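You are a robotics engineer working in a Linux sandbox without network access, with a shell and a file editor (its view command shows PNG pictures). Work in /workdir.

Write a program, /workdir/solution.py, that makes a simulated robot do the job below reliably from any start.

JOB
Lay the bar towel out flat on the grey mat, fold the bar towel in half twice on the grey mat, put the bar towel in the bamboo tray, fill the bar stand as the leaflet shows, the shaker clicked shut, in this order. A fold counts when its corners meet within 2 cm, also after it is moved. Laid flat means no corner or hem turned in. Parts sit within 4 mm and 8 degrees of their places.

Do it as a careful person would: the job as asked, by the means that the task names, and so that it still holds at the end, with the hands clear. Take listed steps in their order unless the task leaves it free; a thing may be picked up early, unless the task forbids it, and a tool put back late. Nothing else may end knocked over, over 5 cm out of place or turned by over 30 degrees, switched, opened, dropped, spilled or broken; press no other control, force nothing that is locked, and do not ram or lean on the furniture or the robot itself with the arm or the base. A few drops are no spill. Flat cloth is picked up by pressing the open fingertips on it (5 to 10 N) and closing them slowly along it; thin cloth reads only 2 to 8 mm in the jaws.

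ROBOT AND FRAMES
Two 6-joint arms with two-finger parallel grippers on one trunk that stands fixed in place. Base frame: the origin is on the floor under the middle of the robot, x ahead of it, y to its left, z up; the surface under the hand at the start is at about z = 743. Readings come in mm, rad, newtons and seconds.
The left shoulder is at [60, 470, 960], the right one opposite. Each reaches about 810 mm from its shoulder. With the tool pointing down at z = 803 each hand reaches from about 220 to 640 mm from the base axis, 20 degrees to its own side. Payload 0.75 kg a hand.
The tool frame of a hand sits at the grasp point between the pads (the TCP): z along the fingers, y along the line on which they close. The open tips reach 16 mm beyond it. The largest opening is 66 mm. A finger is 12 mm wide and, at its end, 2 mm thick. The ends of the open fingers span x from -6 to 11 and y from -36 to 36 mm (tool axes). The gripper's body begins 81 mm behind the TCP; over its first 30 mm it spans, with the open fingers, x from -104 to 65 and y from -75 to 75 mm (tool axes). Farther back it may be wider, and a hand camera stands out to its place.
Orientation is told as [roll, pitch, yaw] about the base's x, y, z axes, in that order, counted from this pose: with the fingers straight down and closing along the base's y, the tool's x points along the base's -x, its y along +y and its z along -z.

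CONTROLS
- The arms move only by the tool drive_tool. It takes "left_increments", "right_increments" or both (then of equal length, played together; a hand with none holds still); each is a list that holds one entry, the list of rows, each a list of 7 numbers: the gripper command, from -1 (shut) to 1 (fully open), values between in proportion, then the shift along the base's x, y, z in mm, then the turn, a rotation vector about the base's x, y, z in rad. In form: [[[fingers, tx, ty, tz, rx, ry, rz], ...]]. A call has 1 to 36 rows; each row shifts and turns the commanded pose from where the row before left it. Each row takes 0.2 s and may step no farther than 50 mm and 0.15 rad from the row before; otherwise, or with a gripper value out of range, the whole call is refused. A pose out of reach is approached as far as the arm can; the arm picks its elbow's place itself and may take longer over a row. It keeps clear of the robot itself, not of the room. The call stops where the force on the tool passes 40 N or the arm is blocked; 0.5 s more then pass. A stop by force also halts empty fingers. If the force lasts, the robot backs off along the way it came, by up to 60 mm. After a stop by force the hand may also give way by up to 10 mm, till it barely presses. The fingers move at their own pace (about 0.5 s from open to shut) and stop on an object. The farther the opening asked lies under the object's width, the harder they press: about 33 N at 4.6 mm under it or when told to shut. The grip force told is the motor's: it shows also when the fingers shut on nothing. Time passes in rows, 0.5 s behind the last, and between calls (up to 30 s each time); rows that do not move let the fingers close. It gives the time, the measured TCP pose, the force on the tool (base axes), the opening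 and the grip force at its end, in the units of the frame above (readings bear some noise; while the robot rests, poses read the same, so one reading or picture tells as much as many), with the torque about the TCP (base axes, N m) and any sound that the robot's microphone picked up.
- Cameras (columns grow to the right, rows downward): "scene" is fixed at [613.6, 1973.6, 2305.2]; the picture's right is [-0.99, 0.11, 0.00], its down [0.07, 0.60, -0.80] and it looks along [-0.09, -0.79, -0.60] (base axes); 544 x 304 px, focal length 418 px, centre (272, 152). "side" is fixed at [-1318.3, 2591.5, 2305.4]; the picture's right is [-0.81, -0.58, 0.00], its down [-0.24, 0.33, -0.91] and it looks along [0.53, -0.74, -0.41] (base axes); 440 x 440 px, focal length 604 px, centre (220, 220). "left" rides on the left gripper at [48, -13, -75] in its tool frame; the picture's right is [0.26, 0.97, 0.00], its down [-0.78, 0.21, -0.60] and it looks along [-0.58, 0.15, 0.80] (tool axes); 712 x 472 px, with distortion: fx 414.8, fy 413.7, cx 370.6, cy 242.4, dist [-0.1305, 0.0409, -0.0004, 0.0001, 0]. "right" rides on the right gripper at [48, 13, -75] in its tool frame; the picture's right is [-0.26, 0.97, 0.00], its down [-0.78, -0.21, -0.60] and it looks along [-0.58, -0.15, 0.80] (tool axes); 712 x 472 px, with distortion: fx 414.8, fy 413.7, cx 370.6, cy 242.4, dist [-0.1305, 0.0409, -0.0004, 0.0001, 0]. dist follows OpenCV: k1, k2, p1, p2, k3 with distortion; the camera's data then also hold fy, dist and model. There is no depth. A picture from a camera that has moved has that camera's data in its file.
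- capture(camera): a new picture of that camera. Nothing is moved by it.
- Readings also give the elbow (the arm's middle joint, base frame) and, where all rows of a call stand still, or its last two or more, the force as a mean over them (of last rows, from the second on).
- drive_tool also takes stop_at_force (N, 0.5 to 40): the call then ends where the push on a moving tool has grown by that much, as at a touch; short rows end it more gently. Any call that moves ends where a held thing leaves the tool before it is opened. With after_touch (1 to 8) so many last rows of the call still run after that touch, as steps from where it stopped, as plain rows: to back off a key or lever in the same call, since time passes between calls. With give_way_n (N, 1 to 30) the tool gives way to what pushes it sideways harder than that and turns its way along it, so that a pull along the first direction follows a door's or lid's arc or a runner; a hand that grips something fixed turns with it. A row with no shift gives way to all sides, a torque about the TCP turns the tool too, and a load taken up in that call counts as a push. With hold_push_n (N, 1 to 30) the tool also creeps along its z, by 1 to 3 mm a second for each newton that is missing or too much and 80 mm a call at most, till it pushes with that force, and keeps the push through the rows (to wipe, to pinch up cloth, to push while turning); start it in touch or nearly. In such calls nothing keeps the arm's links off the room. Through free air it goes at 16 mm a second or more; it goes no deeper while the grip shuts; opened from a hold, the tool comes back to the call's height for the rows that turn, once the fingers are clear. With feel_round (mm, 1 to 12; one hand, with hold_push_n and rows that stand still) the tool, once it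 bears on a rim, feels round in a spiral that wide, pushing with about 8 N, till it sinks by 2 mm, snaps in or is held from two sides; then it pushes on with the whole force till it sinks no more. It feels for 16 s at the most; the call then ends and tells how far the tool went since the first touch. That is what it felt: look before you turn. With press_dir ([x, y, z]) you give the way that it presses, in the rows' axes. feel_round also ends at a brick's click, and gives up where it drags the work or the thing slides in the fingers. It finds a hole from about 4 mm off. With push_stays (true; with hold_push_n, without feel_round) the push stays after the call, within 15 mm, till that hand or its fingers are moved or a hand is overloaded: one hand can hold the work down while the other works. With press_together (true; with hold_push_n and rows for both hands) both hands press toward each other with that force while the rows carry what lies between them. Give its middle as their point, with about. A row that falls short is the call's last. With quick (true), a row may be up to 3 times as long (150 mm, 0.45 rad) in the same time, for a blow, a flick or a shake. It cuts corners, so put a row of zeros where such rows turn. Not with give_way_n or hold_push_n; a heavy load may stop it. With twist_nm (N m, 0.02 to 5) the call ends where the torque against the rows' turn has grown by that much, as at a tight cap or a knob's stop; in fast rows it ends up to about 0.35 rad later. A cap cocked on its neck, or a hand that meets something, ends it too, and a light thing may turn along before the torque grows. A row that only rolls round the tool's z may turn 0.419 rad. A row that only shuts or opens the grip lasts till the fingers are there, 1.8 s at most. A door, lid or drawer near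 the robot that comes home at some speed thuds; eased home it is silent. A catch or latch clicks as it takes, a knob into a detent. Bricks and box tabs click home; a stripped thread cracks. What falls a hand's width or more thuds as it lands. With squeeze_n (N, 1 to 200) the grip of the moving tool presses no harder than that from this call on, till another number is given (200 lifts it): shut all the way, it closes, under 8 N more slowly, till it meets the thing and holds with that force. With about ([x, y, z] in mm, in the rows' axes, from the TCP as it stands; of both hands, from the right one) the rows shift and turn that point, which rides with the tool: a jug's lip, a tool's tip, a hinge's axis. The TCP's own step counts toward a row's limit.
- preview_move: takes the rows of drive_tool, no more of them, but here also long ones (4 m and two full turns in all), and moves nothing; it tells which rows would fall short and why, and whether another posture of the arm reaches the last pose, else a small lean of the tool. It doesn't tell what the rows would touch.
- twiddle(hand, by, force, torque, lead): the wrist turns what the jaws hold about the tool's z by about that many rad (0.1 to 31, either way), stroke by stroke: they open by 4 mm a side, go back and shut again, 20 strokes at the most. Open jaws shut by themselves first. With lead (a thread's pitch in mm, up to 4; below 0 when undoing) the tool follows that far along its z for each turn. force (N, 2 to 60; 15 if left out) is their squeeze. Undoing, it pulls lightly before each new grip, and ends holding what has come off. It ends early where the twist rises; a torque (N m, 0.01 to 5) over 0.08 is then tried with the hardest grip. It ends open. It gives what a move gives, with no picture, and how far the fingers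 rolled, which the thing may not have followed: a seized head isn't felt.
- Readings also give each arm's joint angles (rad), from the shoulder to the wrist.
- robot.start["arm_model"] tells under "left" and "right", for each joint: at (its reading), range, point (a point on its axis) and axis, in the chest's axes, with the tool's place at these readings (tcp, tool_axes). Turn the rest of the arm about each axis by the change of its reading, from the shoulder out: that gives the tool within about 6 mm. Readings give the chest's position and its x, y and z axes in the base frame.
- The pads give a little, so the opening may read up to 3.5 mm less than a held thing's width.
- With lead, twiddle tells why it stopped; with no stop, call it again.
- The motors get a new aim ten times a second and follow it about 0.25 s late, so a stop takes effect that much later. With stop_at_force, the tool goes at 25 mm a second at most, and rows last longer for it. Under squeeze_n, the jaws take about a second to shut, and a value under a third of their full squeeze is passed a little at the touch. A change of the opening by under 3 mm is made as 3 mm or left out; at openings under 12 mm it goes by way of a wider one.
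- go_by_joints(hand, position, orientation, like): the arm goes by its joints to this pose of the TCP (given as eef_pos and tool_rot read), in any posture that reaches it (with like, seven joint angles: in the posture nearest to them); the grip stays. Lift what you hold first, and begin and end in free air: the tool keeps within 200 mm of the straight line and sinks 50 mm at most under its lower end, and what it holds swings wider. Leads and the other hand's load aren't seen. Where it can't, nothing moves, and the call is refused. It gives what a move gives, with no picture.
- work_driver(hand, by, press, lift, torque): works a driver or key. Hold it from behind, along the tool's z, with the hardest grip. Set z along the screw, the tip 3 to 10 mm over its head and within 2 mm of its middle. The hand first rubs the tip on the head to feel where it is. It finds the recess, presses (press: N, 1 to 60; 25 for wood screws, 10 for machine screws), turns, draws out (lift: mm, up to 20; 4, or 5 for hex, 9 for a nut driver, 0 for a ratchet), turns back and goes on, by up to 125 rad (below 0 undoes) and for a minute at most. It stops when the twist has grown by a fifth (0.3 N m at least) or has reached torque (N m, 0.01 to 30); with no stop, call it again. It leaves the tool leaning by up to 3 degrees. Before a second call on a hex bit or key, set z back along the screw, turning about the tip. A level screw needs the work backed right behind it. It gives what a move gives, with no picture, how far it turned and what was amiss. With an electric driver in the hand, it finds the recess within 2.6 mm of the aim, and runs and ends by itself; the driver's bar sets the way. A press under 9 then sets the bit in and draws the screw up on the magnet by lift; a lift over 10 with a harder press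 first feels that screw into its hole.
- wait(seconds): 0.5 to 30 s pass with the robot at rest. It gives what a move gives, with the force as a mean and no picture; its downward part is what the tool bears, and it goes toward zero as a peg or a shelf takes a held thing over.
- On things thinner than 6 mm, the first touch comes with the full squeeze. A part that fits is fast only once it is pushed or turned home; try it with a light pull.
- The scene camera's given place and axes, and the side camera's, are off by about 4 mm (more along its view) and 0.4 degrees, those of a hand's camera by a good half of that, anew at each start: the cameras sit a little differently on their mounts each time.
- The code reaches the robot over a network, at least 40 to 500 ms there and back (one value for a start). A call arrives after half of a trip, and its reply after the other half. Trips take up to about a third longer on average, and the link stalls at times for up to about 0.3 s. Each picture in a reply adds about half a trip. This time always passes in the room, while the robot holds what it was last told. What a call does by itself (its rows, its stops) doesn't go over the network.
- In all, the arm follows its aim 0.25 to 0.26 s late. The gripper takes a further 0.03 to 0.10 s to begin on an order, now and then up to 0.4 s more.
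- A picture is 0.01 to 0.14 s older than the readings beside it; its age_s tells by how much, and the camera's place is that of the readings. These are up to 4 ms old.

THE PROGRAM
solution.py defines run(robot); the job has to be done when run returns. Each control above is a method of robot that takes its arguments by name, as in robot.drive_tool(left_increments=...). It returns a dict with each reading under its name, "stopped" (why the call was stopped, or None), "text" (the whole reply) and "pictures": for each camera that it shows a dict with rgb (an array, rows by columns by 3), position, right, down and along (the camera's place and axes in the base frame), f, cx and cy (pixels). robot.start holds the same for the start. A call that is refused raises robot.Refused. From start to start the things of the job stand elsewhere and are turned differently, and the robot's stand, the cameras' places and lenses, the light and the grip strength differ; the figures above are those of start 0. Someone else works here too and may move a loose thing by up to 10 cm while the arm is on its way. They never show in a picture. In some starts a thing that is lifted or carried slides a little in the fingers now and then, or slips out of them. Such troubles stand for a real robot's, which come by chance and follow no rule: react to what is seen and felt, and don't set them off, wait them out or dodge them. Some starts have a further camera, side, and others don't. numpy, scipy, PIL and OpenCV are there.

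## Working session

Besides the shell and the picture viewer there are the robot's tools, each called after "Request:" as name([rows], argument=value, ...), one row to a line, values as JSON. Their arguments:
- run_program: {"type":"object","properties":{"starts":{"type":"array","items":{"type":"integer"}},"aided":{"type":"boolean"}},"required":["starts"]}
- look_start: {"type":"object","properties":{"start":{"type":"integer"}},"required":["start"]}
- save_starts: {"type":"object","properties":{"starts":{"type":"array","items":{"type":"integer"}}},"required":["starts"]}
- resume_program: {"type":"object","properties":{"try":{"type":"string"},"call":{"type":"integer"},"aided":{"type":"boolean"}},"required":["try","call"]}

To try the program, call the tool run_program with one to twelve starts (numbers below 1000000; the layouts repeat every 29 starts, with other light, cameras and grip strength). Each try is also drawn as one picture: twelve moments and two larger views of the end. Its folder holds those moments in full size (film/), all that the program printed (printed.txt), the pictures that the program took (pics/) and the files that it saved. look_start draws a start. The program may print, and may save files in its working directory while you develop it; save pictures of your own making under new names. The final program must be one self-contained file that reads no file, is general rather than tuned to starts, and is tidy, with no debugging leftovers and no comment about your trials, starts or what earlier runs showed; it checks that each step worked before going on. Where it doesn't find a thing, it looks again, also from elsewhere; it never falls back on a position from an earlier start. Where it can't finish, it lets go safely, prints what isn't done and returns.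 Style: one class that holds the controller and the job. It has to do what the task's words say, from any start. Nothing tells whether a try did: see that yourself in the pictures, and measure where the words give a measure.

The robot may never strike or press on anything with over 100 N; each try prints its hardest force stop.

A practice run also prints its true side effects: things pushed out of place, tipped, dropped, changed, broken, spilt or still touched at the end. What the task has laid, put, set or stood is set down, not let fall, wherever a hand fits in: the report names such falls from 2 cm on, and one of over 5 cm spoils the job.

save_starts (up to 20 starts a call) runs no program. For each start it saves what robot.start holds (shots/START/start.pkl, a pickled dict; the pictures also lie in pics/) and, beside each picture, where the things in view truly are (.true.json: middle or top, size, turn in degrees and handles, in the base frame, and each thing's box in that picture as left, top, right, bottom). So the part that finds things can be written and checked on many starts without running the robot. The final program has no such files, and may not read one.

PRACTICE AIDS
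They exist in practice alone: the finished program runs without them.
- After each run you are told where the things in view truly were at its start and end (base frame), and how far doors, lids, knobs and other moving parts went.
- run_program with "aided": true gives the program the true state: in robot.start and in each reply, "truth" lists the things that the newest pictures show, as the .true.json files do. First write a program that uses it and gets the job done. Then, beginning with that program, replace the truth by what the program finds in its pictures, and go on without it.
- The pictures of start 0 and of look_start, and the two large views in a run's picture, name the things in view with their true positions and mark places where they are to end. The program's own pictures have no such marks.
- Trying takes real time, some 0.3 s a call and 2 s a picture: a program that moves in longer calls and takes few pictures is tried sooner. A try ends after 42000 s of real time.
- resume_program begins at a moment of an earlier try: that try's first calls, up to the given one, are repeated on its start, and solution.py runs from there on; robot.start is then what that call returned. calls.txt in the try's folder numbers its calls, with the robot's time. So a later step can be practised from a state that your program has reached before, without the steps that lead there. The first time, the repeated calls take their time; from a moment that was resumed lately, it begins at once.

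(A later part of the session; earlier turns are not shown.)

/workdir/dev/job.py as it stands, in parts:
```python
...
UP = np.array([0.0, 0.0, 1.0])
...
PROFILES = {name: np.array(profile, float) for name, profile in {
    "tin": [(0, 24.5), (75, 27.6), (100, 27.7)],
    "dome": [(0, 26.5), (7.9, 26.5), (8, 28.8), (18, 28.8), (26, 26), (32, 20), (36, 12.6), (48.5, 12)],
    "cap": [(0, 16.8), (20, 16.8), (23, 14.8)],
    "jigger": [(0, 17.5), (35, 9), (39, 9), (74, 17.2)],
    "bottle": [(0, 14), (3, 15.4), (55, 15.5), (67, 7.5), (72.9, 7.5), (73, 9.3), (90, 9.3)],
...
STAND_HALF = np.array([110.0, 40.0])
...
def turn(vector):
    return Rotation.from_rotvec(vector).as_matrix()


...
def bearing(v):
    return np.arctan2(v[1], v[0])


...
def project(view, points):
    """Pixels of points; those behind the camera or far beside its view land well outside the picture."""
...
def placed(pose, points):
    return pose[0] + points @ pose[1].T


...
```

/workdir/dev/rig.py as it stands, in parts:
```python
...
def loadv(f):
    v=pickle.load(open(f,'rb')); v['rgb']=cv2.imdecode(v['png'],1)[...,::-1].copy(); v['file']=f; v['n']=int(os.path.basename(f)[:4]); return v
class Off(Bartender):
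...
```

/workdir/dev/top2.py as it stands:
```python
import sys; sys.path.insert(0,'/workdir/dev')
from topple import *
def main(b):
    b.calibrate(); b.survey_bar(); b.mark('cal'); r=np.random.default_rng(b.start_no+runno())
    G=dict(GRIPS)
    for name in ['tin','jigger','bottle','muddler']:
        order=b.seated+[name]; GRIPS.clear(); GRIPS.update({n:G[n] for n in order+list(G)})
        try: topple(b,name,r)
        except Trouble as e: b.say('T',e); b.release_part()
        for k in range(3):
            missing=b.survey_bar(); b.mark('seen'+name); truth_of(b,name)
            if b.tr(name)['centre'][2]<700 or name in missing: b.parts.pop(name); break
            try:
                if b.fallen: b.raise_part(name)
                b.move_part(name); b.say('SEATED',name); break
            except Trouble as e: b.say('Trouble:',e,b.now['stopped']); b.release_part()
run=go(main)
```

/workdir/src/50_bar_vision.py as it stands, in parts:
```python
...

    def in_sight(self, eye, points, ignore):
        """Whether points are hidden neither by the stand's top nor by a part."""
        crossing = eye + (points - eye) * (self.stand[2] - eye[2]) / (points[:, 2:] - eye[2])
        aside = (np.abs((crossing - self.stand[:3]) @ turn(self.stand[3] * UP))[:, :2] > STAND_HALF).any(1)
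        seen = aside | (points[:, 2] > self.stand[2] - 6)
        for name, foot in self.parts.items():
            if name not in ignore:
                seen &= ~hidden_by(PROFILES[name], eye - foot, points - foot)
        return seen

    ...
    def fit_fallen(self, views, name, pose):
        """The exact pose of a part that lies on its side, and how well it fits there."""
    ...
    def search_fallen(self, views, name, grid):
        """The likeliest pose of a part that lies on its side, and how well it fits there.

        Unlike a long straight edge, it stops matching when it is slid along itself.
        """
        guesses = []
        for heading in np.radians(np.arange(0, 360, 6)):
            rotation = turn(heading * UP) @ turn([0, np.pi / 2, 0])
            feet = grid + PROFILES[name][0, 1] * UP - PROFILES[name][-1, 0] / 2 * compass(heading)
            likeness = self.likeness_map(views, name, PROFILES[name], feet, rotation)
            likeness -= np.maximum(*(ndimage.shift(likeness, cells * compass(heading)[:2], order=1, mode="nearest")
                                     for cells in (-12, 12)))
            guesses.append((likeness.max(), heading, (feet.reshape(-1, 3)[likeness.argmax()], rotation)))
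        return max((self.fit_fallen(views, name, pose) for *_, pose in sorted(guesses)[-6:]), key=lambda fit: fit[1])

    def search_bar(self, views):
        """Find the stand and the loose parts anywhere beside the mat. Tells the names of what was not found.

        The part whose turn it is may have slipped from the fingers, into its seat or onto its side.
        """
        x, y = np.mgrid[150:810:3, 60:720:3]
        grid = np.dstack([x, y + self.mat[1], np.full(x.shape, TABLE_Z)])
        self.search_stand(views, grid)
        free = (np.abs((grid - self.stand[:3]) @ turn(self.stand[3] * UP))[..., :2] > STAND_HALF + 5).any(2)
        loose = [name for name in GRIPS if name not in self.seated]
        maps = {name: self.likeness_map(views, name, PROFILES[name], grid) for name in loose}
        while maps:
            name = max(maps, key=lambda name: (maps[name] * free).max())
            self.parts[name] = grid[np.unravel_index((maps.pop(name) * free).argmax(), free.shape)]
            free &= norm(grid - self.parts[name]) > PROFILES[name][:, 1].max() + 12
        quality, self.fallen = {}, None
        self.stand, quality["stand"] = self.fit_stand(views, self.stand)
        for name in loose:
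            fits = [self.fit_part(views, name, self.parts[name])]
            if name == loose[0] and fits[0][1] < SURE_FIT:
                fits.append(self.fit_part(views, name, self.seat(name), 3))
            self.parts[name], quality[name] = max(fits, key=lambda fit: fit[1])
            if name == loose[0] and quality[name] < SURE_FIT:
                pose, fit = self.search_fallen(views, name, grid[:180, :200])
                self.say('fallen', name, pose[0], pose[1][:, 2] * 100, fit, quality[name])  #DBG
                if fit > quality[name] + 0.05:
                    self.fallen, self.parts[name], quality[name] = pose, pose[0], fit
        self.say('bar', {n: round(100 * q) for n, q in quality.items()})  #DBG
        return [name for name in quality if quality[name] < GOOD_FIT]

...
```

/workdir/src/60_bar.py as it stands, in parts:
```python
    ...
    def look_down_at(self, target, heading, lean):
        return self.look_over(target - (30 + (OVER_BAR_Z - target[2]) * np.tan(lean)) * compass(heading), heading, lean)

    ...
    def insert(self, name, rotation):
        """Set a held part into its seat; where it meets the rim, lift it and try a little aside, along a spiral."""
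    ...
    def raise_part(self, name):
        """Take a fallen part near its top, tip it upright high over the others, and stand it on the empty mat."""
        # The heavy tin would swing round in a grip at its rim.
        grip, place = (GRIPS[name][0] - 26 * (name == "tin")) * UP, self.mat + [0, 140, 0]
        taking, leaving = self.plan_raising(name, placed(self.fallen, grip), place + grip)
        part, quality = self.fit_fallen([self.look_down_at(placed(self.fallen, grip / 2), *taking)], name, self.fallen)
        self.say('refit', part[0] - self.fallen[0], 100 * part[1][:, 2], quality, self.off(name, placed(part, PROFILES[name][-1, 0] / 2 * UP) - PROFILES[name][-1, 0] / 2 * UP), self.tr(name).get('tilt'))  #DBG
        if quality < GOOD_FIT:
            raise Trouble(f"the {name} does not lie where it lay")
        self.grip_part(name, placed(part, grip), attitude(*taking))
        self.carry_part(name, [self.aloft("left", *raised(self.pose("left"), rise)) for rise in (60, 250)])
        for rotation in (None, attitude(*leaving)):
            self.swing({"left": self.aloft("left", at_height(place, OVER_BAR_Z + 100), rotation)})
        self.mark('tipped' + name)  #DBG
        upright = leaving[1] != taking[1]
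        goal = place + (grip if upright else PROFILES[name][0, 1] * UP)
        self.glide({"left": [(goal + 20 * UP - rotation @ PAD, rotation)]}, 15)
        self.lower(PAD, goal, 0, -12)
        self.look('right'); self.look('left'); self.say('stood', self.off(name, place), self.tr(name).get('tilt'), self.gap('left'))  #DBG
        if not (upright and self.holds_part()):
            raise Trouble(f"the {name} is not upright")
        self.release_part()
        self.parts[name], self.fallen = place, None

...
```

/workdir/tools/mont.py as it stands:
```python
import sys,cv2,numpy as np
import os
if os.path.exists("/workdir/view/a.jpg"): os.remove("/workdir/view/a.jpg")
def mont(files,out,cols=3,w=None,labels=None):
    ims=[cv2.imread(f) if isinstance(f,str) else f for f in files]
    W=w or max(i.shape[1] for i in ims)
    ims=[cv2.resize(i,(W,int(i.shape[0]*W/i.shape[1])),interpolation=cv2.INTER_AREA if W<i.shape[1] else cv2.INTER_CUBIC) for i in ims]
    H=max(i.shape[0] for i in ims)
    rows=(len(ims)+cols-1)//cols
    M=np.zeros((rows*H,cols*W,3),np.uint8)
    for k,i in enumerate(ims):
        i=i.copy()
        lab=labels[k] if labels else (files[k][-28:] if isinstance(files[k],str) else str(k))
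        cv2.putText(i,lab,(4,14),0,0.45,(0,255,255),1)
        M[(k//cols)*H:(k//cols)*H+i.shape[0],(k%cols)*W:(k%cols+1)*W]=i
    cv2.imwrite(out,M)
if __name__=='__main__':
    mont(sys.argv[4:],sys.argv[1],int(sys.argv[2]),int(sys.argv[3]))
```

```bash
cd /workdir; for s in 6 7 11 12; do grep -E "TOPPLED|no topple|fallen|raising|refit|stood|SEATED|Trouble|Error|\] T " runs/131_start$s/out.txt | cut -c1-170; echo; done
```

```text
[74] T the fingers missed the tin
[122] SEATED tin
[138] TOPPLED jigger [364.8 305.1 740. ] -76.16
[147] fallen jigger [371.7 301.8 757.7] [ 33.1 -94.4   2.1] 0.89 0.31
[147] raising jigger 30.14 [-70.7 -43.  280.   47. ] [394.5 236.7 759.2] [404.9 159.7 812. ]
[149] refit [-2.5 -2.9 -0. ] [ 36.  -93.3   2.2] 0.22 [-0.4 -1.3 -0.5] 88
[149] Trouble: the jigger does not lie where it lay None
[160] fallen jigger [372.  300.8 757.7] [ 33.3 -94.3   1.8] 0.9 0.31
[160] raising jigger 30.14 [-70.5 -43.  280.   47. ] [395.  235.8 758.9] [404.9 159.7 812. ]
[162] refit [-3.2 -1.4 -0. ] [ 36.3 -93.2   1.8] 0.22 [-0.7 -0.7 -0.7] 88
[162] Trouble: the jigger does not lie where it lay None
[173] fallen jigger [372.3 301.3 757.9] [ 33.  -94.4   2.3] 0.93 0.33
[173] raising jigger 30.14 [-70.7 -43.  280.   47. ] [395.  236.2 759.5] [404.9 159.7 812. ]
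[175] refit [-2.6 -1.8 -0. ] [ 35.9 -93.3   2.4] 0.2 [-0.  -0.6 -0.3] 88
[175] Trouble: the jigger does not lie where it lay None
[194] TOPPLED bottle [437.8 407.4 740. ] -90.05
[203] fallen bottle [450.3 392.9 754.2] [ 13.5 -99.1   0.5] 0.81 0.4
[211] fallen bottle [450.5 392.5 753.8] [ 13.6 -99.1  -0.5] 0.82 0.41
[211] raising bottle 11.75 [-82.2  -2.9  40.   87.1] [461.5 312.3 753.5] [404.9 159.7 824. ]
[213] refit [-0.6 -1.6 -0.1] [ 13.6 -99.1  -1. ] 0.83 [ 1.  -2.3 -2.7] 90
[237] stood [ 2.  2. -1.] 4 17.7
[286] SEATED bottle
[302] TOPPLED muddler [466.9 386.5 740. ] 94.99
[311] fallen muddler [402.7 382.8 752.6] [-8.7 99.6  0. ] 0.66 0.29
[319] fallen muddler [403.1 383.  752.6] [-9.1 99.6 -0.6] 0.63 0.27
[319] raising muddler 18.75 [-84.8   8.6 230.  -81.4] [392.9 493.5 751.9] [404.9 159.7 854. ]
[321] refit [ 2.8 -0.5 -0.1] [-13.5  99.1  -0.7] 0.7 [ 0.4 -0.3  0. ] 91
[345] stood [-0.   1.  -0.5] 1 21.3
[388] SEATED muddler

[78] TOPPLED tin [312.5 450.3 740. ] 68.86
[87] fallen tin [384.2 396.4 765.3] [60.1 79.7  5.6] 0.88 0.25
[87] raising tin 18.97 [-127.    25.8  230.   -64.2] [425.1 450.7 769.1] [405.5 112.  811. ]
[89] refit [ 0.8  0.6 -0.1] [60.3 79.5  6.4] 0.99 [1.4 1.7 1.4] 88
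[110] stood [-2.5 -3.  -1. ] 3 55.0
[150] SEATED tin
[166] TOPPLED jigger [396.4 253.3 740. ] -136.94
[175] fallen jigger [368.1 283.4 757.8] [-86.3 -50.5   0.8] 0.84 0.35
[175] raising jigger 26.58 [ 30.3  31.5 230.  -58.5] [308.6 248.5 758.4] [405.5 112.  812. ]
[177] refit [-0.  -0.   0.1] [-86.  -51.   -0.5] 0.91 [0.7 0.2 0.7] 90
[200] stood [-0.6 -0.  -1. ] 3 32.6
[241] SEATED jigger
[257] TOPPLED bottle [484.8 288.6 740. ] -137.58
[266] fallen bottle [437.3 337.2 754.8] [-77.2 -63.5   3. ] 0.83 0.36
[266] raising bottle 23.61 [ 39.4  48.7 240.  -41.3] [374.7 285.7 757.3] [405.5 112.  824. ]
[268] refit [2.4 2.2 0. ] [-77.2 -63.6   1. ] 0.7 [ 2.9  2.8 -0.7] 90
[292] stood [-0.6 -0.   0. ] 1 18.2
[340] SEATED bottle
[356] TOPPLED muddler [426.9 341.2 740. ] -94.89
[365] fallen muddler [472.6 336.  752.6] [ -5.6 -99.8   1.1] 0.64 0.3
[365] raising muddler 29.86 [-93.2 -43.  340.   47. ] [466.5 225.2 753.9] [405.5 112.  854. ]
[367] refit [ 2.2  0.5 -0. ] [ -7.5 -99.7   0.6] 0.66 [-0.3  1.5  1. ] 91
[394] stood [-2.6  1.  -0.5] 1 21.1
[450] SEATED muddler

[78] TOPPLED tin [404.8 304.4 740. ] -131.31
[87] fallen tin [395.6 322.8 764.9] [-85.3 -52.1   4.1] 0.73 0.35
[87] raising tin 9.38 [ 31.4 -25.8  47.9 -25.8] [337.6 287.4 767.6] [457.4 110.4 811. ]
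[89] refit [0.6 0.6 0.1] [-85.7 -51.4   4.6] 0.81 [1.1 0.7 0.2] 87
[114] stood [-11.4 -14.   23. ] 87 55.0
[114] Trouble: the tin is not upright None
[126] fallen tin [504.  158.1 765.3] [-68.1 -73.1   5.1] 0.77 0.38
[126] raising tin 29.15 [-133.  -43.  350.   47.] [457.7 108.4 768.7] [457.4 110.4 811. ]
[128] refit [0.3 1.8 0.1] [-68.6 -72.5   5.7] 1.0 [ 1.1  0.1 -1.8] 87
[155] stood [ 4.5  0.  -2. ] 5 54.3
[196] SEATED tin
[212] TOPPLED jigger [436.3 341.8 740. ] -130.84
[221] fallen jigger [468.5 319.2 757.8] [-47.3 -88.1   1.2] 0.8 0.24
[221] raising jigger 24.46 [ 61.8  25.8 220.  -64.2] [435.8 258.4 758.6] [457.4 110.4 812. ]
[223] refit [ 0.6 -0.5  0.1] [-47.7 -87.9   0.2] 0.97 [ 0.1 -0.2  0.9] 90
[248] stood [-0.5  6.  -2. ] 7 32.5
[288] SEATED jigger
[304] TOPPLED bottle [344.5 345.5 740. ] 83.33
[313] fallen bottle [349.8 350.2 754.2] [16.3 98.7  0.7] 0.86 0.39
[313] raising bottle 24.96 [ 80.6 -14.3  20.   75.7] [362.9 430.1 754.8] [457.4 110.4 824. ]
[315] refit [-0.2  0.3 -0.1] [17.2 98.5  0.5] 0.82 [ 1.4 -0.3 -1.6] 90
[341] stood [ 2.5  0.  -1. ] 3 18.1
[390] SEATED bottle
[406] TOPPLED muddler [346.8 288.3 740. ] -88.97
[415] fallen muddler [389.4 285.4 752.7] [  3.6 -99.9   1.2] 0.68 0.31
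[415] raising muddler 29.72 [-87.9 -43.  300.   47. ] [393.4 174.4 754. ] [457.4 110.4 854. ]
[417] refit [11.5  2.7  0. ] [ -7.3 -99.7   1.2] 0.45 [ 4.8  1.5 -0.5] 89
[417] Trouble: the muddler does not lie where it lay None
[428] fallen muddler [390.  285.2 752.8] [  3.1 -99.9   2.3] 0.64 0.34
[428] raising muddler 29.72 [-88.2 -43.  300.   47. ] [393.4 174.3 755.4] [457.4 110.4 854. ]
[430] refit [8.8 3.3 0. ] [ -6.  -99.8   2.4] 0.46 [3.6 1.9 0.3] 89
[430] Trouble: the muddler does not lie where it lay None
[441] fallen muddler [389.4 285.  752.7] [  3.3 -99.9   2. ] 0.67 0.31
[441] raising muddler 29.72 [-88.1 -43.  300.   47. ] [393.1 174.1 754.9] [457.4 110.4 854. ]
[443] refit [2.9 4.2 0. ] [   0.4 -100.     2.1] 0.43 [1.  2.5 0. ] 89
[443] Trouble: the muddler does not lie where it lay None

[78] TOPPLED tin [438.9 334.8 740. ] -91.97
[87] fallen tin [523.1 328.7 765. ] [ 12.6 -99.1   4.2] 0.82 0.26
[87] raising tin 2.38 [-82.7 -20.1 260.   69.9] [531.7 261.3 767.8] [413.5 162.2 811. ]
[89] refit [-0.7  1.9  0. ] [ 13.6 -98.9   5.2] 0.76 [ 0.3 -0.8 -1.4] 85
[95] Trouble: the fingers did not get down to the tin None
[107] fallen tin [523.2 328.8 764.9] [ 12.4 -99.2   3.9] 0.8 0.26
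[107] raising tin 1.74 [-82.9 -20.1 260.   69.9] [531.6 261.4 767.6] [413.5 162.2 811. ]
[109] refit [-0.3  2.1  0.1] [ 13.1 -99.    5.2] 0.75 [ 0.6 -1.5 -1.4] 85
[114] Trouble: the fingers did not get down to the tin None
[126] fallen tin [523.7 328.8 765. ] [ 12.4 -99.2   3.9] 0.85 0.25
[126] raising tin 1.86 [-82.9 -20.1 260.   69.9] [532.1 261.4 767.6] [413.5 162.2 811. ]
[128] refit [-0.7  2.   0.1] [ 13.  -99.    5.3] 0.75 [ 0.6 -1.6 -1.3] 85
[134] Trouble: the fingers did not get down to the tin None
[153] TOPPLED jigger [300.7 590.4 740. ] 43.15
[162] fallen jigger [518.2 253.5 757.7] [-9.8 99.5  0.4] 0.46 0.34
[170] fallen jigger [623.1 401.8 757.4] [-3.9 99.9 -1.2] 0.49 0.31
[186] TOPPLED bottle [404.2 368.2 740. ] -100.95
[195] fallen bottle [406.1 347.5 753.9] [-20.1 -98.   -0.7] 0.81 0.33
[203] fallen bottle [406. 348. 754.] [-20.4 -97.9  -0.2] 0.72 0.36
[203] raising bottle 29.57 [-101.8  -43.   280.    47. ] [389.5 268.7 753.8] [413.5 162.2 824. ]
[205] refit [ 0.4  4.7 -0. ] [-20.7 -97.8  -0.7] 0.91 [ 0.4  2.6 -2.4] 90
[227] stood [ 0.9 -1.  -1. ] 3 18.5
[363] Trouble: the bottle did not go into its place None
[430] SEATED bottle
[447] TOPPLED muddler [482.9 449.7 740. ] -113.03
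[456] fallen muddler [436.  458.9 752.5] [-40.4 -91.5  -0.1] 0.61 0.48
[464] fallen muddler [578.4 471.8 752.5] [ 11.7 -99.3   0.2] 0.65 0.38
[464] raising muddler -24.96 [-83.3   8.6  40.   98.6] [591.4 361.6 752.7] [413.5 162.2 854. ]
[464] Trouble: the muddler has fallen where it cannot be picked up None
[475] fallen muddler [435.1 458.7 752.5] [-39.4 -91.9  -0.6] 0.64 0.52
[483] fallen muddler [578.7 471.6 752.5] [ 12.8 -99.2   0.2] 0.59 0.4
[483] raising muddler -25.48 [-82.6   8.6  40.   98.6] [592.9 361.5 752.7] [413.5 162.2 854. ]
[483] Trouble: the muddler has fallen where it cannot be picked up None
[494] fallen muddler [436.  458.8 752.4] [-40.4 -91.5  -0.8] 0.61 0.48
[502] fallen muddler [578.7 471.8 752.5] [  8.4 -99.6   0.1] 0.84 0.4
[502] raising muddler -24.58 [-85.2   8.6  40.   98.6] [588.1 361.2 752.6] [413.5 162.2 854. ]
[502] Trouble: the muddler has fallen where it cannot be picked up None
```

```bash
cd /workdir; cat tools/pp.py | head -20; grep -E "check tin|bar \{" runs/131_start6/out.txt | head -4 | cut -c1-150; python3 - <<'E'
import sys; sys.path[:0]=['/workdir/dev','/workdir/tools']
from rig import *
from mont import mont
for f in ('runs/131_start6/v/0064_left.pkl',sorted(glob.glob('runs/131_start6/v/008*_left.pkl'))[0]): print([t['centre'] for n,t in loadv(f)['truth'].items() if n.endswith('tin')])
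ims=[];L=[]
for s,n in ((6,149),(11,417),(12,89),(7,367)):
    v=loadv(f'runs/131_start{s}/v/{n:04d}_left.pkl'); ims.append(v['rgb'][::-1,::-1,::-1].copy()); L.append(f'{s} {n}'); print(v['tool'][0],v['tool'][1][:,2]*100)
mont(ims,'view/a.jpg',2,600,L)
E
awk -F'[][]' '$2>=228 && $2<=300' runs/131_start12/out.txt | grep -v "lower" | cut -c1-200
```

```text
# pp.py cols width run_startS:n[,n..] ...
import sys; sys.path[:0]=['/workdir/dev','/workdir/tools']
from rig import *; from mont import mont
ims=[];L=[]
for a in sys.argv[3:]:
    r,ns=a.split(':'); r=r.replace('_','_start')
    for n in ns.split(','):
        for f in glob.glob(f'/workdir/runs/{r}/v/{int(n):04d}*'):
            ims.append(loadv(f)['rgb'][::-1,::-1,::-1].copy()); L.append(f.split('start')[1][:-4])
mont(ims,'/workdir/view/a.jpg',int(sys.argv[1]),int(sys.argv[2]),L)
[62] bar {'stand': 99, 'tin': 83, 'dome': 94, 'cap': 85, 'jigger': 95, 'bottle': 87, 'muddler': 86}
[64] check tin [-0.2  1.   0. ] 0.93 [1.  1.4 0. ] 0
[86] bar {'stand': 90, 'tin': 83, 'dome': 82, 'cap': 57, 'jigger': 82, 'bottle': 77, 'muddler': 81}
[90] check tin [0.3 0.3 0. ] 0.91 [2.  0.2 0. ] 0
[[344.0, 326.0, 790.0]]
[[441.0, 332.0, 790.0]]
[425.9 133.4 943.6] [ -1.9  43.5 -90. ]
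[395.5  86.1 943.5] [ 16.   46.1 -87.3]
[531.9 263.  943.3] [ -4.2  33.3 -94.2]
[459.6 135.9 945.8] [ 18.2  55.  -81.5]
[238] label -147.37
[238] plan bottle 34.8 [  0.  336.8 324. ]
[240] stand [-0.5 -0.  -0.   0.2] 768.82 1.0
[242] check bottle [-2.7 -1.1 -0. ] 0.72 [ 0.2 -1.1 -0. ] 0
[251] grip 18.5 18.6
[251] MARK heldbottle t 595.4
[256] side [-6.7 -6.4  1.8] 0.9
[257] held [ 4.6 -0.4  0.9  0.1 -0.2] 0.47 [ 5.9 -0.4  1.3 -1.3  0.1] 0.57 [-3.3  0.1 -1.6] [-2.2  1.5] 1
[263] height 0 22.27 0
[266] side [-7.6 -6.7  1.9] 0.93
[267] held [ 0.1  0.  -0.3  0.9 -0. ] 0.59 [-0.2 -1.7 -1.   0.7 -0.9] 0.55 [-3.1  0.6 -0.7] [-1.5  1.4] 1
[274] height 0 22.13 0
[277] side [-6.9 -6.7  1.7] 0.88
[278] held [ 0.1 -0.1  0.3  0.5  0.1] 0.54 [-0.7 -2.6  0.1  1.2  2.4] 0.55 [-3.6  1.  -1.1] [-0.2  0.5] 1
[285] height 0 21.49 0
[288] side [-6.5 -6.3  1.6] 0.92
[289] held [-0.3  0.1  0.1  0.8  0.4] 0.58 [-1.1 -1.   0.4  1.8  1.9] 0.59 [-3.8  1.6 -2.3] [-0.4 -0.1] 1
[295] height 0 21.47 0
[298] side [-6.6 -6.7  1. ] 0.9
[299] held [-0.3  0.1  0.   0.3  0.4] 0.62 [-0.6 -1.   0.3  0.5  1.4] 0.62 [-3.1  1.7 -1.5] [-0.4 -0.7] 1
```

View /workdir/view/a.jpg

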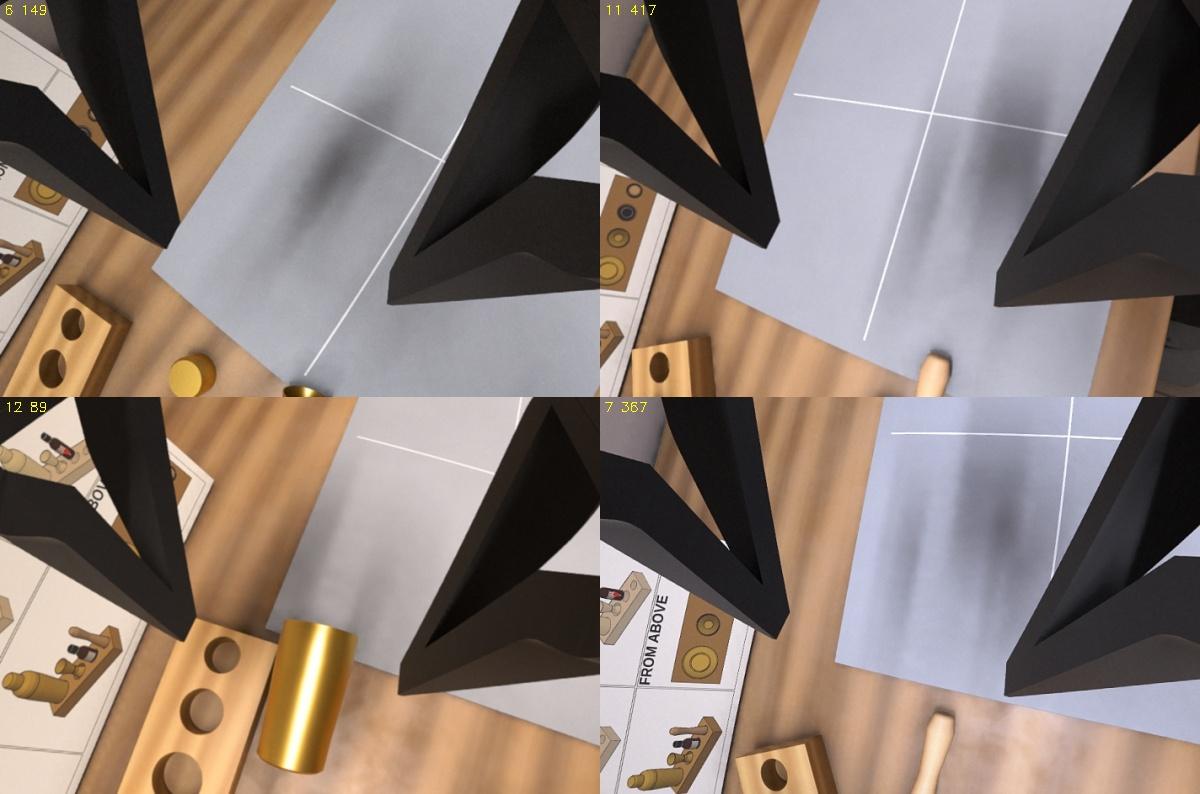

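```bash
cd /workdir; python3 - <<'E'
import sys; sys.path.insert(0,'tools'); from ed import F
f=F('50_bar_vision.py')
f.sub('''    def in_sight(self, eye, points, ignore):''','''    def beside_stand(self, points, margin=0.0):
        return (np.abs((points - self.stand[:3]) @ turn(self.stand[3] * UP))[..., :2] > STAND_HALF + margin).any(-1)

    def in_sight(self, eye, points, ignore):''')
f.sub('''        aside = (np.abs((crossing - self.stand[:3]) @ turn(self.stand[3] * UP))[:, :2] > STAND_HALF).any(1)
        seen = aside | (points''','''        seen = self.beside_stand(crossing) | (points''')
f.sub('''        free = (np.abs((grid - self.stand[:3]) @ turn(self.stand[3] * UP))[..., :2] > STAND_HALF + 5).any(2)
''','''        free = self.beside_stand(grid, 5)
''')
f.sub('''                                     for cells in (-12, 12)))
''','''                                     for cells in (-12, 12)))
            likeness *= self.beside_stand(grid, 5)
''')
f=F('60_bar.py')
f.sub('''        part, quality = self.fit_fallen([self.look_down_at(placed(self.fallen, grip / 2), *taking)], name, self.fallen)
''','''        view = self.look_down_at(placed(self.fallen, grip / 2), taking[0], taking[1] / 3)
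        part, quality = self.fit_fallen([view], name, self.fallen)
''')
E
sed -i 's/        for k in range(3):/        for k in range(2):/' dev/top2.py; python3 tools/build.py; cp dev/top2.py solution.py
```

```text
(no output)
```

Request:
run_program(starts=[13,14,16,23], aided=true)

```text
start 13: the program ran to its end; ended at 1301 s after 533 calls; force stops 0; side effects: none; picture: runs/132_start13/film.png
truly, at the start (base frame, mm): bar towel middle [665.0, -334.0, 757.0], its own corners [[665.0, -408.0, 741.0], [767.0, -387.0, 762.0], [779.0, -312.0, 741.0], [558.0, -383.0, 741.0]], 22% lying open; grey mat top [456.0, 20.0, 743.0], turned -90.0 degrees; towel tray top [392.0, -389.0, 746.0], turned -89.0 degrees; bamboo bar stand middle [582.0, 377.0, 755.0], turned 119.0 degrees; gold shaker tin middle [398.0, 517.0, 790.0], turned -94.0 degrees; gold jigger middle [259.0, 232.0, 777.0], turned 132.0 degrees; small bitters bottle middle [332.0, 388.0, 785.0], turned -63.0 degrees; wooden muddler middle [344.0, 451.0, 802.0], turned -79.0 degrees; gold strainer dome middle [404.0, 315.0, 764.0], turned 91.0 degrees; gold shaker cap middle [319.0, 321.0, 751.0], turned 10.0 degrees; bamboo tray middle [392.0, -389.0, 751.0], turned -89.0 degrees
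truly, at the end (base frame, mm): bar towel middle [665.0, -334.0, 757.0], its own corners [[665.0, -408.0, 741.0], [767.0, -387.0, 762.0], [779.0, -312.0, 741.0], [558.0, -383.0, 741.0]], 22% lying open; grey mat top [456.0, 20.0, 743.0], turned -90.0 degrees; towel tray top [392.0, -389.0, 746.0], turned -89.0 degrees; bamboo bar stand middle [582.0, 377.0, 755.0], turned 119.0 degrees; gold shaker tin middle [618.0, 311.0, 798.0], turned 102.0 degrees; gold jigger middle [586.0, 371.0, 785.0], turned -168.0 degrees; small bitters bottle middle [561.0, 415.0, 793.0], turned -112.0 degrees; wooden muddler middle [540.0, 456.0, 810.0], turned 38.0 degrees; gold strainer dome middle [404.0, 315.0, 764.0], turned 91.0 degrees; gold shaker cap middle [319.0, 321.0, 751.0], turned 10.0 degrees; bamboo tray middle [392.0, -389.0, 751.0], turned -89.0 degrees; leaflet middle [814.0, 340.0, 873.0], turned -85.0 degrees

start 14: the program ran to its end; ended at 964 s after 463 calls; force stops 0; side effects: none; picture: runs/132_start14/film.png
truly, at the start (base frame, mm): bar towel middle [628.0, -347.0, 762.0], its own corners [[639.0, -411.0, 741.0], [727.0, -353.0, 750.0], [697.0, -271.0, 741.0], [576.0, -418.0, 741.0]], 19% lying open; grey mat top [456.0, -30.0, 743.0], turned -90.0 degrees; towel tray top [386.0, -458.0, 746.0], turned -92.0 degrees; bamboo bar stand middle [602.0, 329.0, 755.0], turned 58.0 degrees; gold shaker tin middle [352.0, 472.0, 790.0], turned 76.0 degrees; gold jigger middle [411.0, 286.0, 777.0], turned -90.0 degrees; small bitters bottle middle [337.0, 249.0, 785.0], turned -60.0 degrees; wooden muddler middle [358.0, 394.0, 802.0], turned -81.0 degrees; gold strainer dome middle [453.0, 393.0, 764.0], turned 74.0 degrees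; gold shaker cap middle [294.0, 359.0, 751.0], turned 117.0 degrees; bamboo tray middle [386.0, -458.0, 751.0], turned -92.0 degrees
truly, at the end (base frame, mm): bar towel middle [628.0, -347.0, 762.0], its own corners [[639.0, -411.0, 741.0], [727.0, -353.0, 750.0], [697.0, -271.0, 741.0], [576.0, -418.0, 741.0]], 19% lying open; grey mat top [456.0, -30.0, 743.0], turned -90.0 degrees; towel tray top [386.0, -458.0, 746.0], turned -92.0 degrees; bamboo bar stand middle [602.0, 330.0, 755.0], turned 58.0 degrees; gold shaker tin middle [565.0, 267.0, 798.0], turned 20.0 degrees; gold jigger middle [599.0, 324.0, 785.0], turned 62.0 degrees; small bitters bottle middle [626.0, 366.0, 793.0], turned -72.0 degrees; wooden muddler middle [463.0, 112.0, 805.0], turned 168.0 degrees; gold strainer dome middle [450.0, 395.0, 764.0], turned 75.0 degrees; gold shaker cap middle [294.0, 359.0, 751.0], turned 117.0 degrees; bamboo tray middle [386.0, -458.0, 751.0], turned -92.0 degrees; leaflet middle [813.0, 223.0, 873.0], turned -91.0 degrees

start 16: the program ran to its end; ended at 867 s after 487 calls; force stops 0; side effects: none; picture: runs/132_start16/film.png
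truly, at the start (base frame, mm): bar towel middle [637.0, -445.0, 764.0], its own corners [[690.0, -508.0, 741.0], [737.0, -447.0, 741.0], [686.0, -374.0, 741.0], [603.0, -541.0, 741.0]], 20% lying open; grey mat top [456.0, -30.0, 743.0], turned -90.0 degrees; towel tray top [396.0, -410.0, 746.0], turned -88.0 degrees; bamboo bar stand middle [570.0, 348.0, 755.0], turned -85.0 degrees; gold shaker tin middle [422.0, 498.0, 790.0], turned 27.0 degrees; gold jigger middle [288.0, 229.0, 777.0], turned 23.0 degrees; small bitters bottle middle [410.0, 276.0, 785.0], turned -48.0 degrees; wooden muddler middle [383.0, 361.0, 802.0], turned -112.0 degrees; gold strainer dome middle [305.0, 320.0, 764.0], turned -143.0 degrees; gold shaker cap middle [438.0, 417.0, 751.0], turned 154.0 degrees; bamboo tray middle [396.0, -410.0, 751.0], turned -88.0 degrees
truly, at the end (base frame, mm): bar towel middle [637.0, -445.0, 764.0], its own corners [[690.0, -508.0, 741.0], [737.0, -447.0, 741.0], [686.0, -374.0, 741.0], [603.0, -541.0, 741.0]], 20% lying open; grey mat top [456.0, -30.0, 743.0], turned -90.0 degrees; towel tray top [396.0, -410.0, 746.0], turned -88.0 degrees; bamboo bar stand middle [570.0, 348.0, 755.0], turned -85.0 degrees; gold shaker tin middle [564.0, 422.0, 798.0], turned 108.0 degrees; gold jigger middle [571.0, 357.0, 785.0], turned -12.0 degrees; small bitters bottle middle [575.0, 304.0, 793.0], turned 49.0 degrees; wooden muddler middle [578.0, 259.0, 810.0], turned -46.0 degrees; gold strainer dome middle [291.0, 391.0, 764.0], turned -143.0 degrees; gold shaker cap middle [438.0, 417.0, 751.0], turned 154.0 degrees; leaflet middle [795.0, 263.0, 873.0], turned -83.0 degrees; bamboo tray middle [396.0, -410.0, 751.0], turned -88.0 degrees

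start 23: the program ran to its end; ended at 808 s after 409 calls; force stops 0; side effects: none; picture: runs/132_start23/film.png
truly, at the start (base frame, mm): bar towel middle [568.0, -402.0, 760.0], its own corners [[593.0, -457.0, 741.0], [676.0, -412.0, 755.0], [660.0, -382.0, 750.0], [489.0, -493.0, 741.0]], 22% lying open; grey mat top [356.0, -30.0, 743.0], turned -90.0 degrees; towel tray top [301.0, -419.0, 746.0], turned -92.0 degrees; bamboo bar stand middle [413.0, 334.0, 755.0], turned -97.0 degrees; gold shaker tin middle [220.0, 500.0, 790.0], turned -17.0 degrees; gold jigger middle [260.0, 338.0, 777.0], turned 36.0 degrees; small bitters bottle middle [206.0, 253.0, 785.0], turned -46.0 degrees; wooden muddler middle [310.0, 414.0, 802.0], turned -87.0 degrees; gold strainer dome middle [529.0, 311.0, 764.0], turned -112.0 degrees; gold shaker cap middle [276.0, 215.0, 751.0], turned 121.0 degrees; bamboo tray middle [301.0, -419.0, 751.0], turned -92.0 degrees
truly, at the end (base frame, mm): bar towel middle [568.0, -402.0, 760.0], its own corners [[593.0, -457.0, 741.0], [676.0, -412.0, 755.0], [660.0, -382.0, 750.0], [489.0, -493.0, 741.0]], 22% lying open; grey mat top [356.0, -30.0, 743.0], turned -90.0 degrees; towel tray top [301.0, -419.0, 746.0], turned -92.0 degrees; bamboo bar stand middle [414.0, 334.0, 755.0], turned -97.0 degrees; gold shaker tin middle [422.0, 406.0, 798.0], turned -74.0 degrees; gold jigger middle [415.0, 342.0, 785.0], turned -169.0 degrees; small bitters bottle middle [407.0, 290.0, 793.0], turned -100.0 degrees; wooden muddler middle [402.0, 245.0, 810.0], turned -63.0 degrees; gold strainer dome middle [529.0, 311.0, 764.0], turned -112.0 degrees; gold shaker cap middle [276.0, 215.0, 751.0], turned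 121.0 degrees; bamboo tray middle [301.0, -419.0, 751.0], turned -92.0 degrees; leaflet middle [709.0, 295.0, 873.0], turned -89.0 degrees
```

```bash
cd /workdir; for s in 13 14 16 23; do grep -E "no topple|fallen|raising|stood|SEATED|Trouble|Error|\] T " runs/132_start$s/out.txt | cut -c1-120; echo; done; tail -32 runs/132_start14/out.txt | grep -v lower | cut -c1-200
```

```text
[70] fallen tin [115.5 590.4 764.5] [88.2 47.1 -0.3] 0.52 0.64
[95] fallen tin [354.6 456.3 764.4] [-72.   69.4   1.7] 0.74 0.42
[103] fallen tin [355.7 456.  764.1] [-72.8  68.5   1.6] 0.71 0.29
[103] raising tin 12.35 [-43.3   2.9  52.    2.9] [306.2 502.6 765.2] [455.6 160.8 811. ]
[127] stood [-10.8 -15.   23. ] 87 54.8
[127] Trouble: the tin is not upright None
[139] fallen tin [494.3 212.  765.1] [-58.4 -81.1   3.4] 0.72 0.42
[147] fallen tin [496.4 211.9 765.3] [-62.2 -78.    6.8] 0.63 0.39
[147] raising tin 29.22 [-128.6  -48.7  300.    41.3] [454.1 158.8 769.9] [455.6 160.8 811. ]
[175] stood [ 0.2  0.  -1. ] 3 54.7
[215] SEATED tin
[240] fallen jigger [437.1 337.9 757.3] [-99.7  -8.   -0.7] 0.21 0.37
[248] fallen jigger [302.9 175.2 757.7] [-33.7  94.1  -0.6] 0.82 0.42
[248] raising jigger 22.76 [109.7 -20.1  20.   69.9] [279.6 240.2 757.2] [455.6 160.8 812. ]
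[272] stood [6.2 4.  0. ] 180 31.8
[312] SEATED jigger
[337] fallen bottle [394.6 400.4 754.5] [64.6 76.4  1.4] 0.63 0.37
[345] fallen bottle [395.5 399.8 754.5] [63.5 77.2  2.3] 0.51 0.35
[345] raising bottle 19.57 [ 50.6 -31.5  10.   58.5] [446.9 462.4 756.4] [455.6 160.8 824. ]
[370] stood [ 2.2  0.  -1. ] 2 18.4
[418] SEATED bottle
[420] T the muddler is not where it should be
[431] fallen muddler [325.3 432.7 752.6] [-70.4 -71.    0.6] 0.68 0.22
[431] raising muddler 10.33 [ 45.2 -20.1  52.  -20.1] [247.2 353.9 753.3] [455.6 160.8 854. ]
[456] stood [-31.7 -39.1  50.5] 91 21.1
[456] Trouble: the muddler is not upright None
[468] fallen muddler [526.2 247.  752.8] [-63.8 -76.9   1.9] 0.6 0.26
[468] raising muddler 29.15 [-129.7  -43.   350.    47. ] [455.3 161.6 754.9] [455.6 160.8 854. ]
[493] stood [-0.8 -0.  -0.5] 0 21.1
[533] SEATED muddler

[86] fallen tin [296.  479.3 765.3] [97.6 21.1  5.5] 0.78 0.35
[86] raising tin 30.33 [ 12.2 -43.  350.   47. ] [362.3 493.6 769. ] [452.7 115.3 811. ]
[112] stood [-0.1 -0.  -1. ] 2 54.6
[151] SEATED tin
[180] Trouble: the jigger is not where it should be None
[191] fallen jigger [397.7 214.6 757.5] [33.  94.4  0.5] 0.73 0.18
[191] raising jigger 26.84 [ 70.7 -20.1  20.   69.9] [420.5 279.7 757.8] [452.7 115.3 812. ]
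[217] stood [ 0.9 -0.  -1. ] 178 34.6
[292] SEATED jigger
[317] fallen bottle [389.3 207.  754.2] [-23.5 -97.2   0.6] 0.78 0.61
[317] raising bottle 29.96 [-103.6  -43.   290.    47. ] [370.2 128.3 754.7] [452.7 115.3 824. ]
[342] stood [ 1. -6.  0.] 2 18.2
[389] SEATED bottle
[414] fallen muddler [446.2 324.7 752.8] [49.4 86.9  3.2] 0.6 0.27
[414] raising muddler 26.54 [ 60.4 -43.  340.   47. ] [501.1 421.2 756.4] [452.7 115.3 854. ]
[441] stood [-1.1 -1.  -0.5] 177 24.5
[448] Trouble: the muddler is not where it should be None
[459] fallen muddler [460.8   3.4 752.5] [ -2.1 100.   -0.7] 0.53 0.38
[459] raising muddler 29.04 [-88.8  43.  230.  -47. ] [458.4 114.4 751.6] [452.7 115.3 854. ]
[461] Trouble: the muddler does not lie where it lay None

[87] fallen tin [252.3 465.8 764.5] [13.7 99.1 -0.1] 0.75 0.39
[87] raising tin 28.27 [ 82.1 -43.  350.   47. ] [261.6 533.2 764.4] [450.9 109.8 811. ]
[89] Trouble: the tin does not lie where it lay None
[100] fallen tin [269.8 461.9 764.6] [15.5 98.8  1.2] 0.66 0.49
[100] raising tin 29.73 [ 81.1 -43.  350.   47. ] [280.4 529.1 765.4] [450.9 109.8 811. ]
[137] stood [ 1.8  0.  -1. ] 3 54.8
[177] SEATED tin
[203] fallen jigger [396.6 227.1 757.9] [82.5 56.5  1. ] 0.81 0.47
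[203] raising jigger 25.04 [ 34.4 -31.5 270.   58.5] [453.5 266.1 758.5] [450.9 109.8 812. ]
[230] stood [-0.2  2.  -1. ] 178 34.5
[296] SEATED jigger
[321] fallen bottle [468.4 276.3 754.4] [-35.8 -93.4   1.9] 0.76 0.56
[321] raising bottle 29.52 [-111.  -43.  350.   47.] [439.5 200.7 755.9] [450.9 109.8 824. ]
[346] stood [-1.2 -0.   0. ] 1 18.3
[395] SEATED bottle
[420] fallen muddler [398.  360.4 752.5] [-55.8 -83.    1.3] 0.65 0.25
[420] raising muddler 21.67 [-123.9  -43.   340.    47. ] [336.  268.3 753.9] [450.9 109.8 854. ]
[445] stood [-2.2  1.  -0.5] 0 20.9
[487] SEATED muddler

[87] fallen tin [270.5 520.4 764.9] [93.9 34.3  3. ] 0.62 0.45
[87] raising tin 30.4 [ 20.  -48.7 280.   41.3] [334.3 543.7 766.9] [359.3 106.3 811. ]
[114] stood [ 1.6  1.  -3. ] 7 53.8
[154] SEATED tin
[179] fallen jigger [257.7 334.  758. ] [ 19.2 -98.1   2.8] 0.87 0.34
[179] raising jigger 20.26 [-78.9 -43.  270.   47. ] [270.9 266.3 760. ] [359.3 106.3 812. ]
[190] Trouble: the fingers missed the jigger None
[202] fallen jigger [349.5 358.6 757.5] [-19.8 -98.    0.6] 0.86 0.29
[202] raising jigger 11.21 [-101.4  -31.5    0.    58.5] [335.8 291.  758. ] [359.3 106.3 812. ]
[228] stood [ 1.6  2.  -1. ] 3 32.2
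[267] SEATED jigger
[267] no topple
[321] SEATED bottle
[346] fallen muddler [294.4 423.8 752.5] [-7.4 99.7 -0.3] 0.73 0.23
[346] raising muddler 29.49 [ 94.3 -43.  280.   47. ] [286.2 534.5 752.2] [359.3 106.3 854. ]
[370] stood [ 0.6 -0.  -0.5] 1 20.9
[409] SEATED muddler

[426] grip 24.8 22.0
[430] MARK tippedmuddler t 882.2
[441] stood [-1.1 -1.  -0.5] 177 24.5
[444] plan muddler 32.83 [ 11.5 318.   30. ]
[446] stand [ 1.9 -2.  -0.6 -1. ] 768.29 0.51
[448] check muddler [ 6.7 -0.7 -0. ] 0.32 [ 1.6 -2.8  0.5] 180
[448] Trouble: the muddler is not where it should be None
[459] fallen muddler [460.8   3.4 752.5] [ -2.1 100.   -0.7] 0.53 0.38
[459] bar {'stand': 77, 'muddler': 53, 'dome': 87, 'cap': 76}
[459] MARK seenmuddler t 927.5
[459]    T muddler {'centre': [463.0, 112.0, 805.0], 'size': [26.0, 26.0, 125.0], 'yaw': 168.0, 'tilt': 180, 'foot_top_z': [743.0, 868.0]}
[459] raising muddler 29.04 [-88.8  43.  230.  -47. ] [458.4 114.4 751.6] [452.7 115.3 854. ]
[461] refit [ 1.8 -6.5  0. ] [-4.1 99.9 -1.2] 0.32 [  2.2 -58.  -53.3] 180
[461] Trouble: the muddler does not lie where it lay None
[463] MARK end t 963.8
```

```bash
cd /workdir; cat > /tmp/j.py <<'E'
import sys; sys.path[:0]=['/workdir/dev','/workdir/tools']
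from rig import *
from mont import mont
ims=[];L=[];D=[]
for d in sorted(glob.glob('runs/13[012]_start*')):
    lines=open(d+'/out.txt').read().split('\n'); b=Off(d)
    for i,l in enumerate(lines):
        m=re.match(r'\[(\d+)\] raising (\w+)',l)
        if m and 'refit' in lines[i+1]:
            name=m.group(2); n=int(re.match(r'\[(\d+)',lines[i+1]).group(1)); b=Off(glob.glob(f'{d}/state_{m.group(1)}_seen*')[0]); v=loadv(f'{d}/v/{n:04d}_left.pkl')
            p,q=b.fit_fallen([v],name,b.fallen)
            st=[x for x in lines[i:] if 'stood' in x or 'Trouble' in x][0]; inv='stood' in st and int(st.split()[-2])>150
            r=(placed(p,PROFILES[name][-1,0]*UP),p[1]@turn([np.pi,0,0])); r,q2=b.fit_fallen([v],name,r)
            if inv: p,r,q,q2=r,p,q2,q
            print(d[5:],name,round(q,2),round(q2,2),'inv' if inv else '')
            if q>0.6:
                D.append((name,b,v['file'],p))
                if name=='jigger':
                    c=project(v,placed(p,np.array([0*UP,37*UP,74*UP]))); M=cv2.getRotationMatrix2D(tuple(c[1]),np.degrees(bearing(c[2]-c[0])),2.8); M[:,2]+=np.array([240,140])-c[1]
                    ims.append(cv2.warpAffine(v['rgb'][...,::-1].copy(),M,(480,280),flags=cv2.INTER_CUBIC)); L.append(d[5:])
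pickle.dump(D,open('/tmp/close.pkl','wb'))
mont(ims,'view/a.jpg',3,480,L)
E
python3 /tmp/j.py | sort -k2,2 | column -c 200
```

```text
bash: column: command not found
```

View /workdir/view/a.jpg

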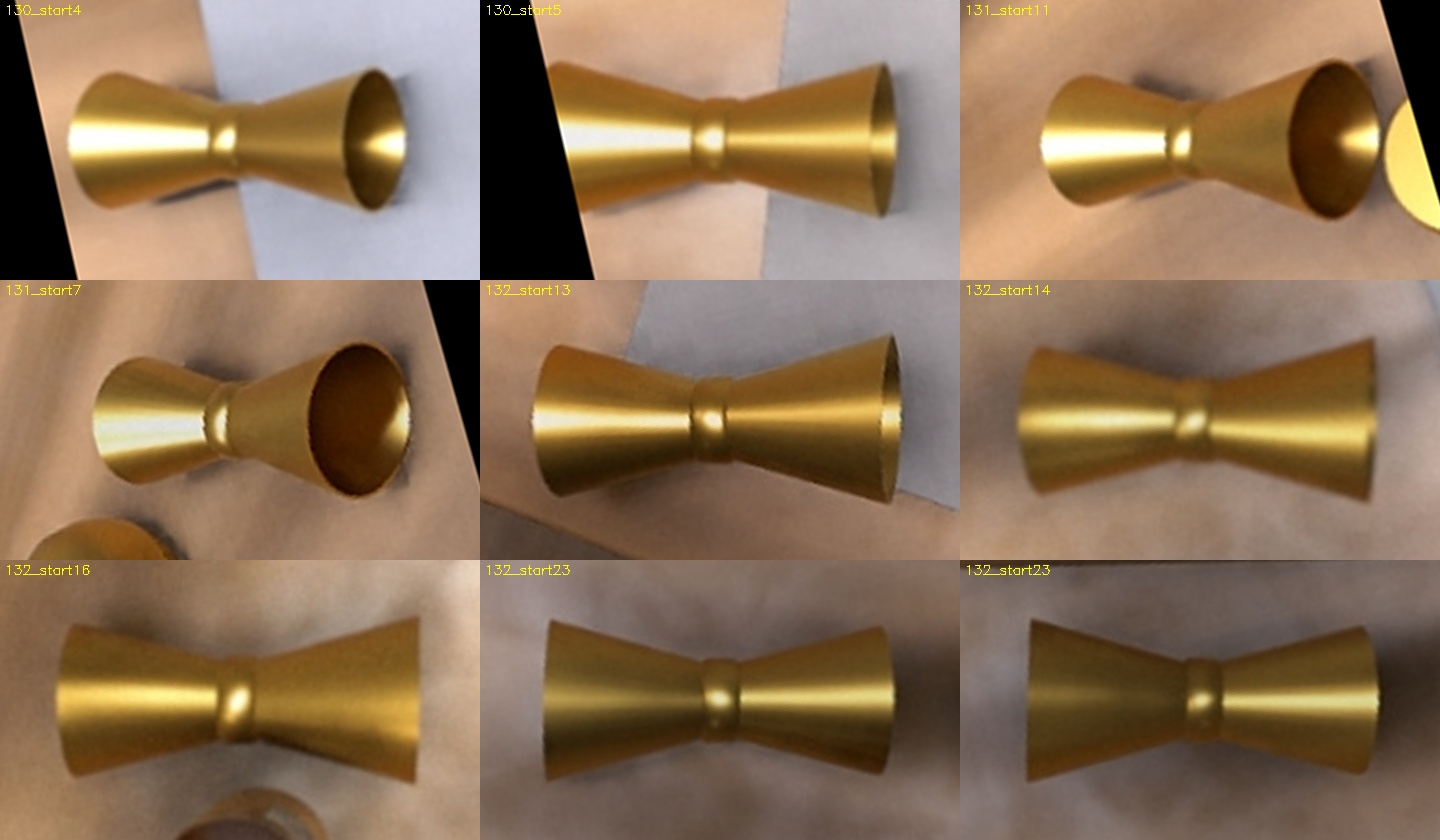

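```bash
cd /workdir; python3 /tmp/j.py | sort -k2,2 | paste - - - 
```

```text
130_start4 bottle 0.78 0.52 	130_start5 bottle 0.95 0.32 	131_start11 bottle 0.82 0.42 
131_start12 bottle 0.92 0.48 	131_start6 bottle 0.82 0.39 	131_start7 bottle 0.7 0.61 
132_start13 bottle 0.86 0.4 	132_start14 bottle 0.82 0.39 	132_start16 bottle 0.87 0.4 
130_start4 jigger 0.94 0.93 	130_start5 jigger 0.92 0.98 	131_start11 jigger 0.98 0.94 
131_start6 jigger 0.2 0.22 	131_start6 jigger 0.22 0.22 	131_start6 jigger 0.22 0.22 
131_start7 jigger 0.91 0.92 	132_start13 jigger 0.73 0.86 inv	132_start14 jigger 0.84 0.91 inv
132_start16 jigger 0.88 0.87 inv	132_start23 jigger 0.89 0.86 	132_start23 jigger 0.91 0.92 
131_start11 muddler 0.43 0.24 	131_start11 muddler 0.47 0.2 	131_start11 muddler 0.47 0.24 
131_start6 muddler 0.68 0.54 	131_start7 muddler 0.65 0.34 	132_start13 muddler 0.67 0.38 
132_start13 muddler 0.87 0.38 	132_start14 muddler 0.29 0.27 	132_start14 muddler 0.67 0.59 inv
132_start16 muddler 0.69 0.39 	132_start23 muddler 0.77 0.43 	130_start4 tin 0.91 0.55 
130_start4 tin 0.96 0.55 	130_start4 tin 1.0 0.67 	131_start11 tin 0.81 0.53 
131_start11 tin 1.0 0.71 	131_start12 tin 0.73 0.68 	131_start12 tin 0.75 0.64 
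131_start12 tin 0.77 0.65 	131_start7 tin 0.98 0.59 	132_start13 tin 0.83 0.6 
132_start13 tin 0.89 0.66 	132_start14 tin 0.87 0.6 	132_start16 tin 0.49 0.41 
132_start16 tin 0.81 0.57 	132_start23 tin 0.87 0.6 	
```

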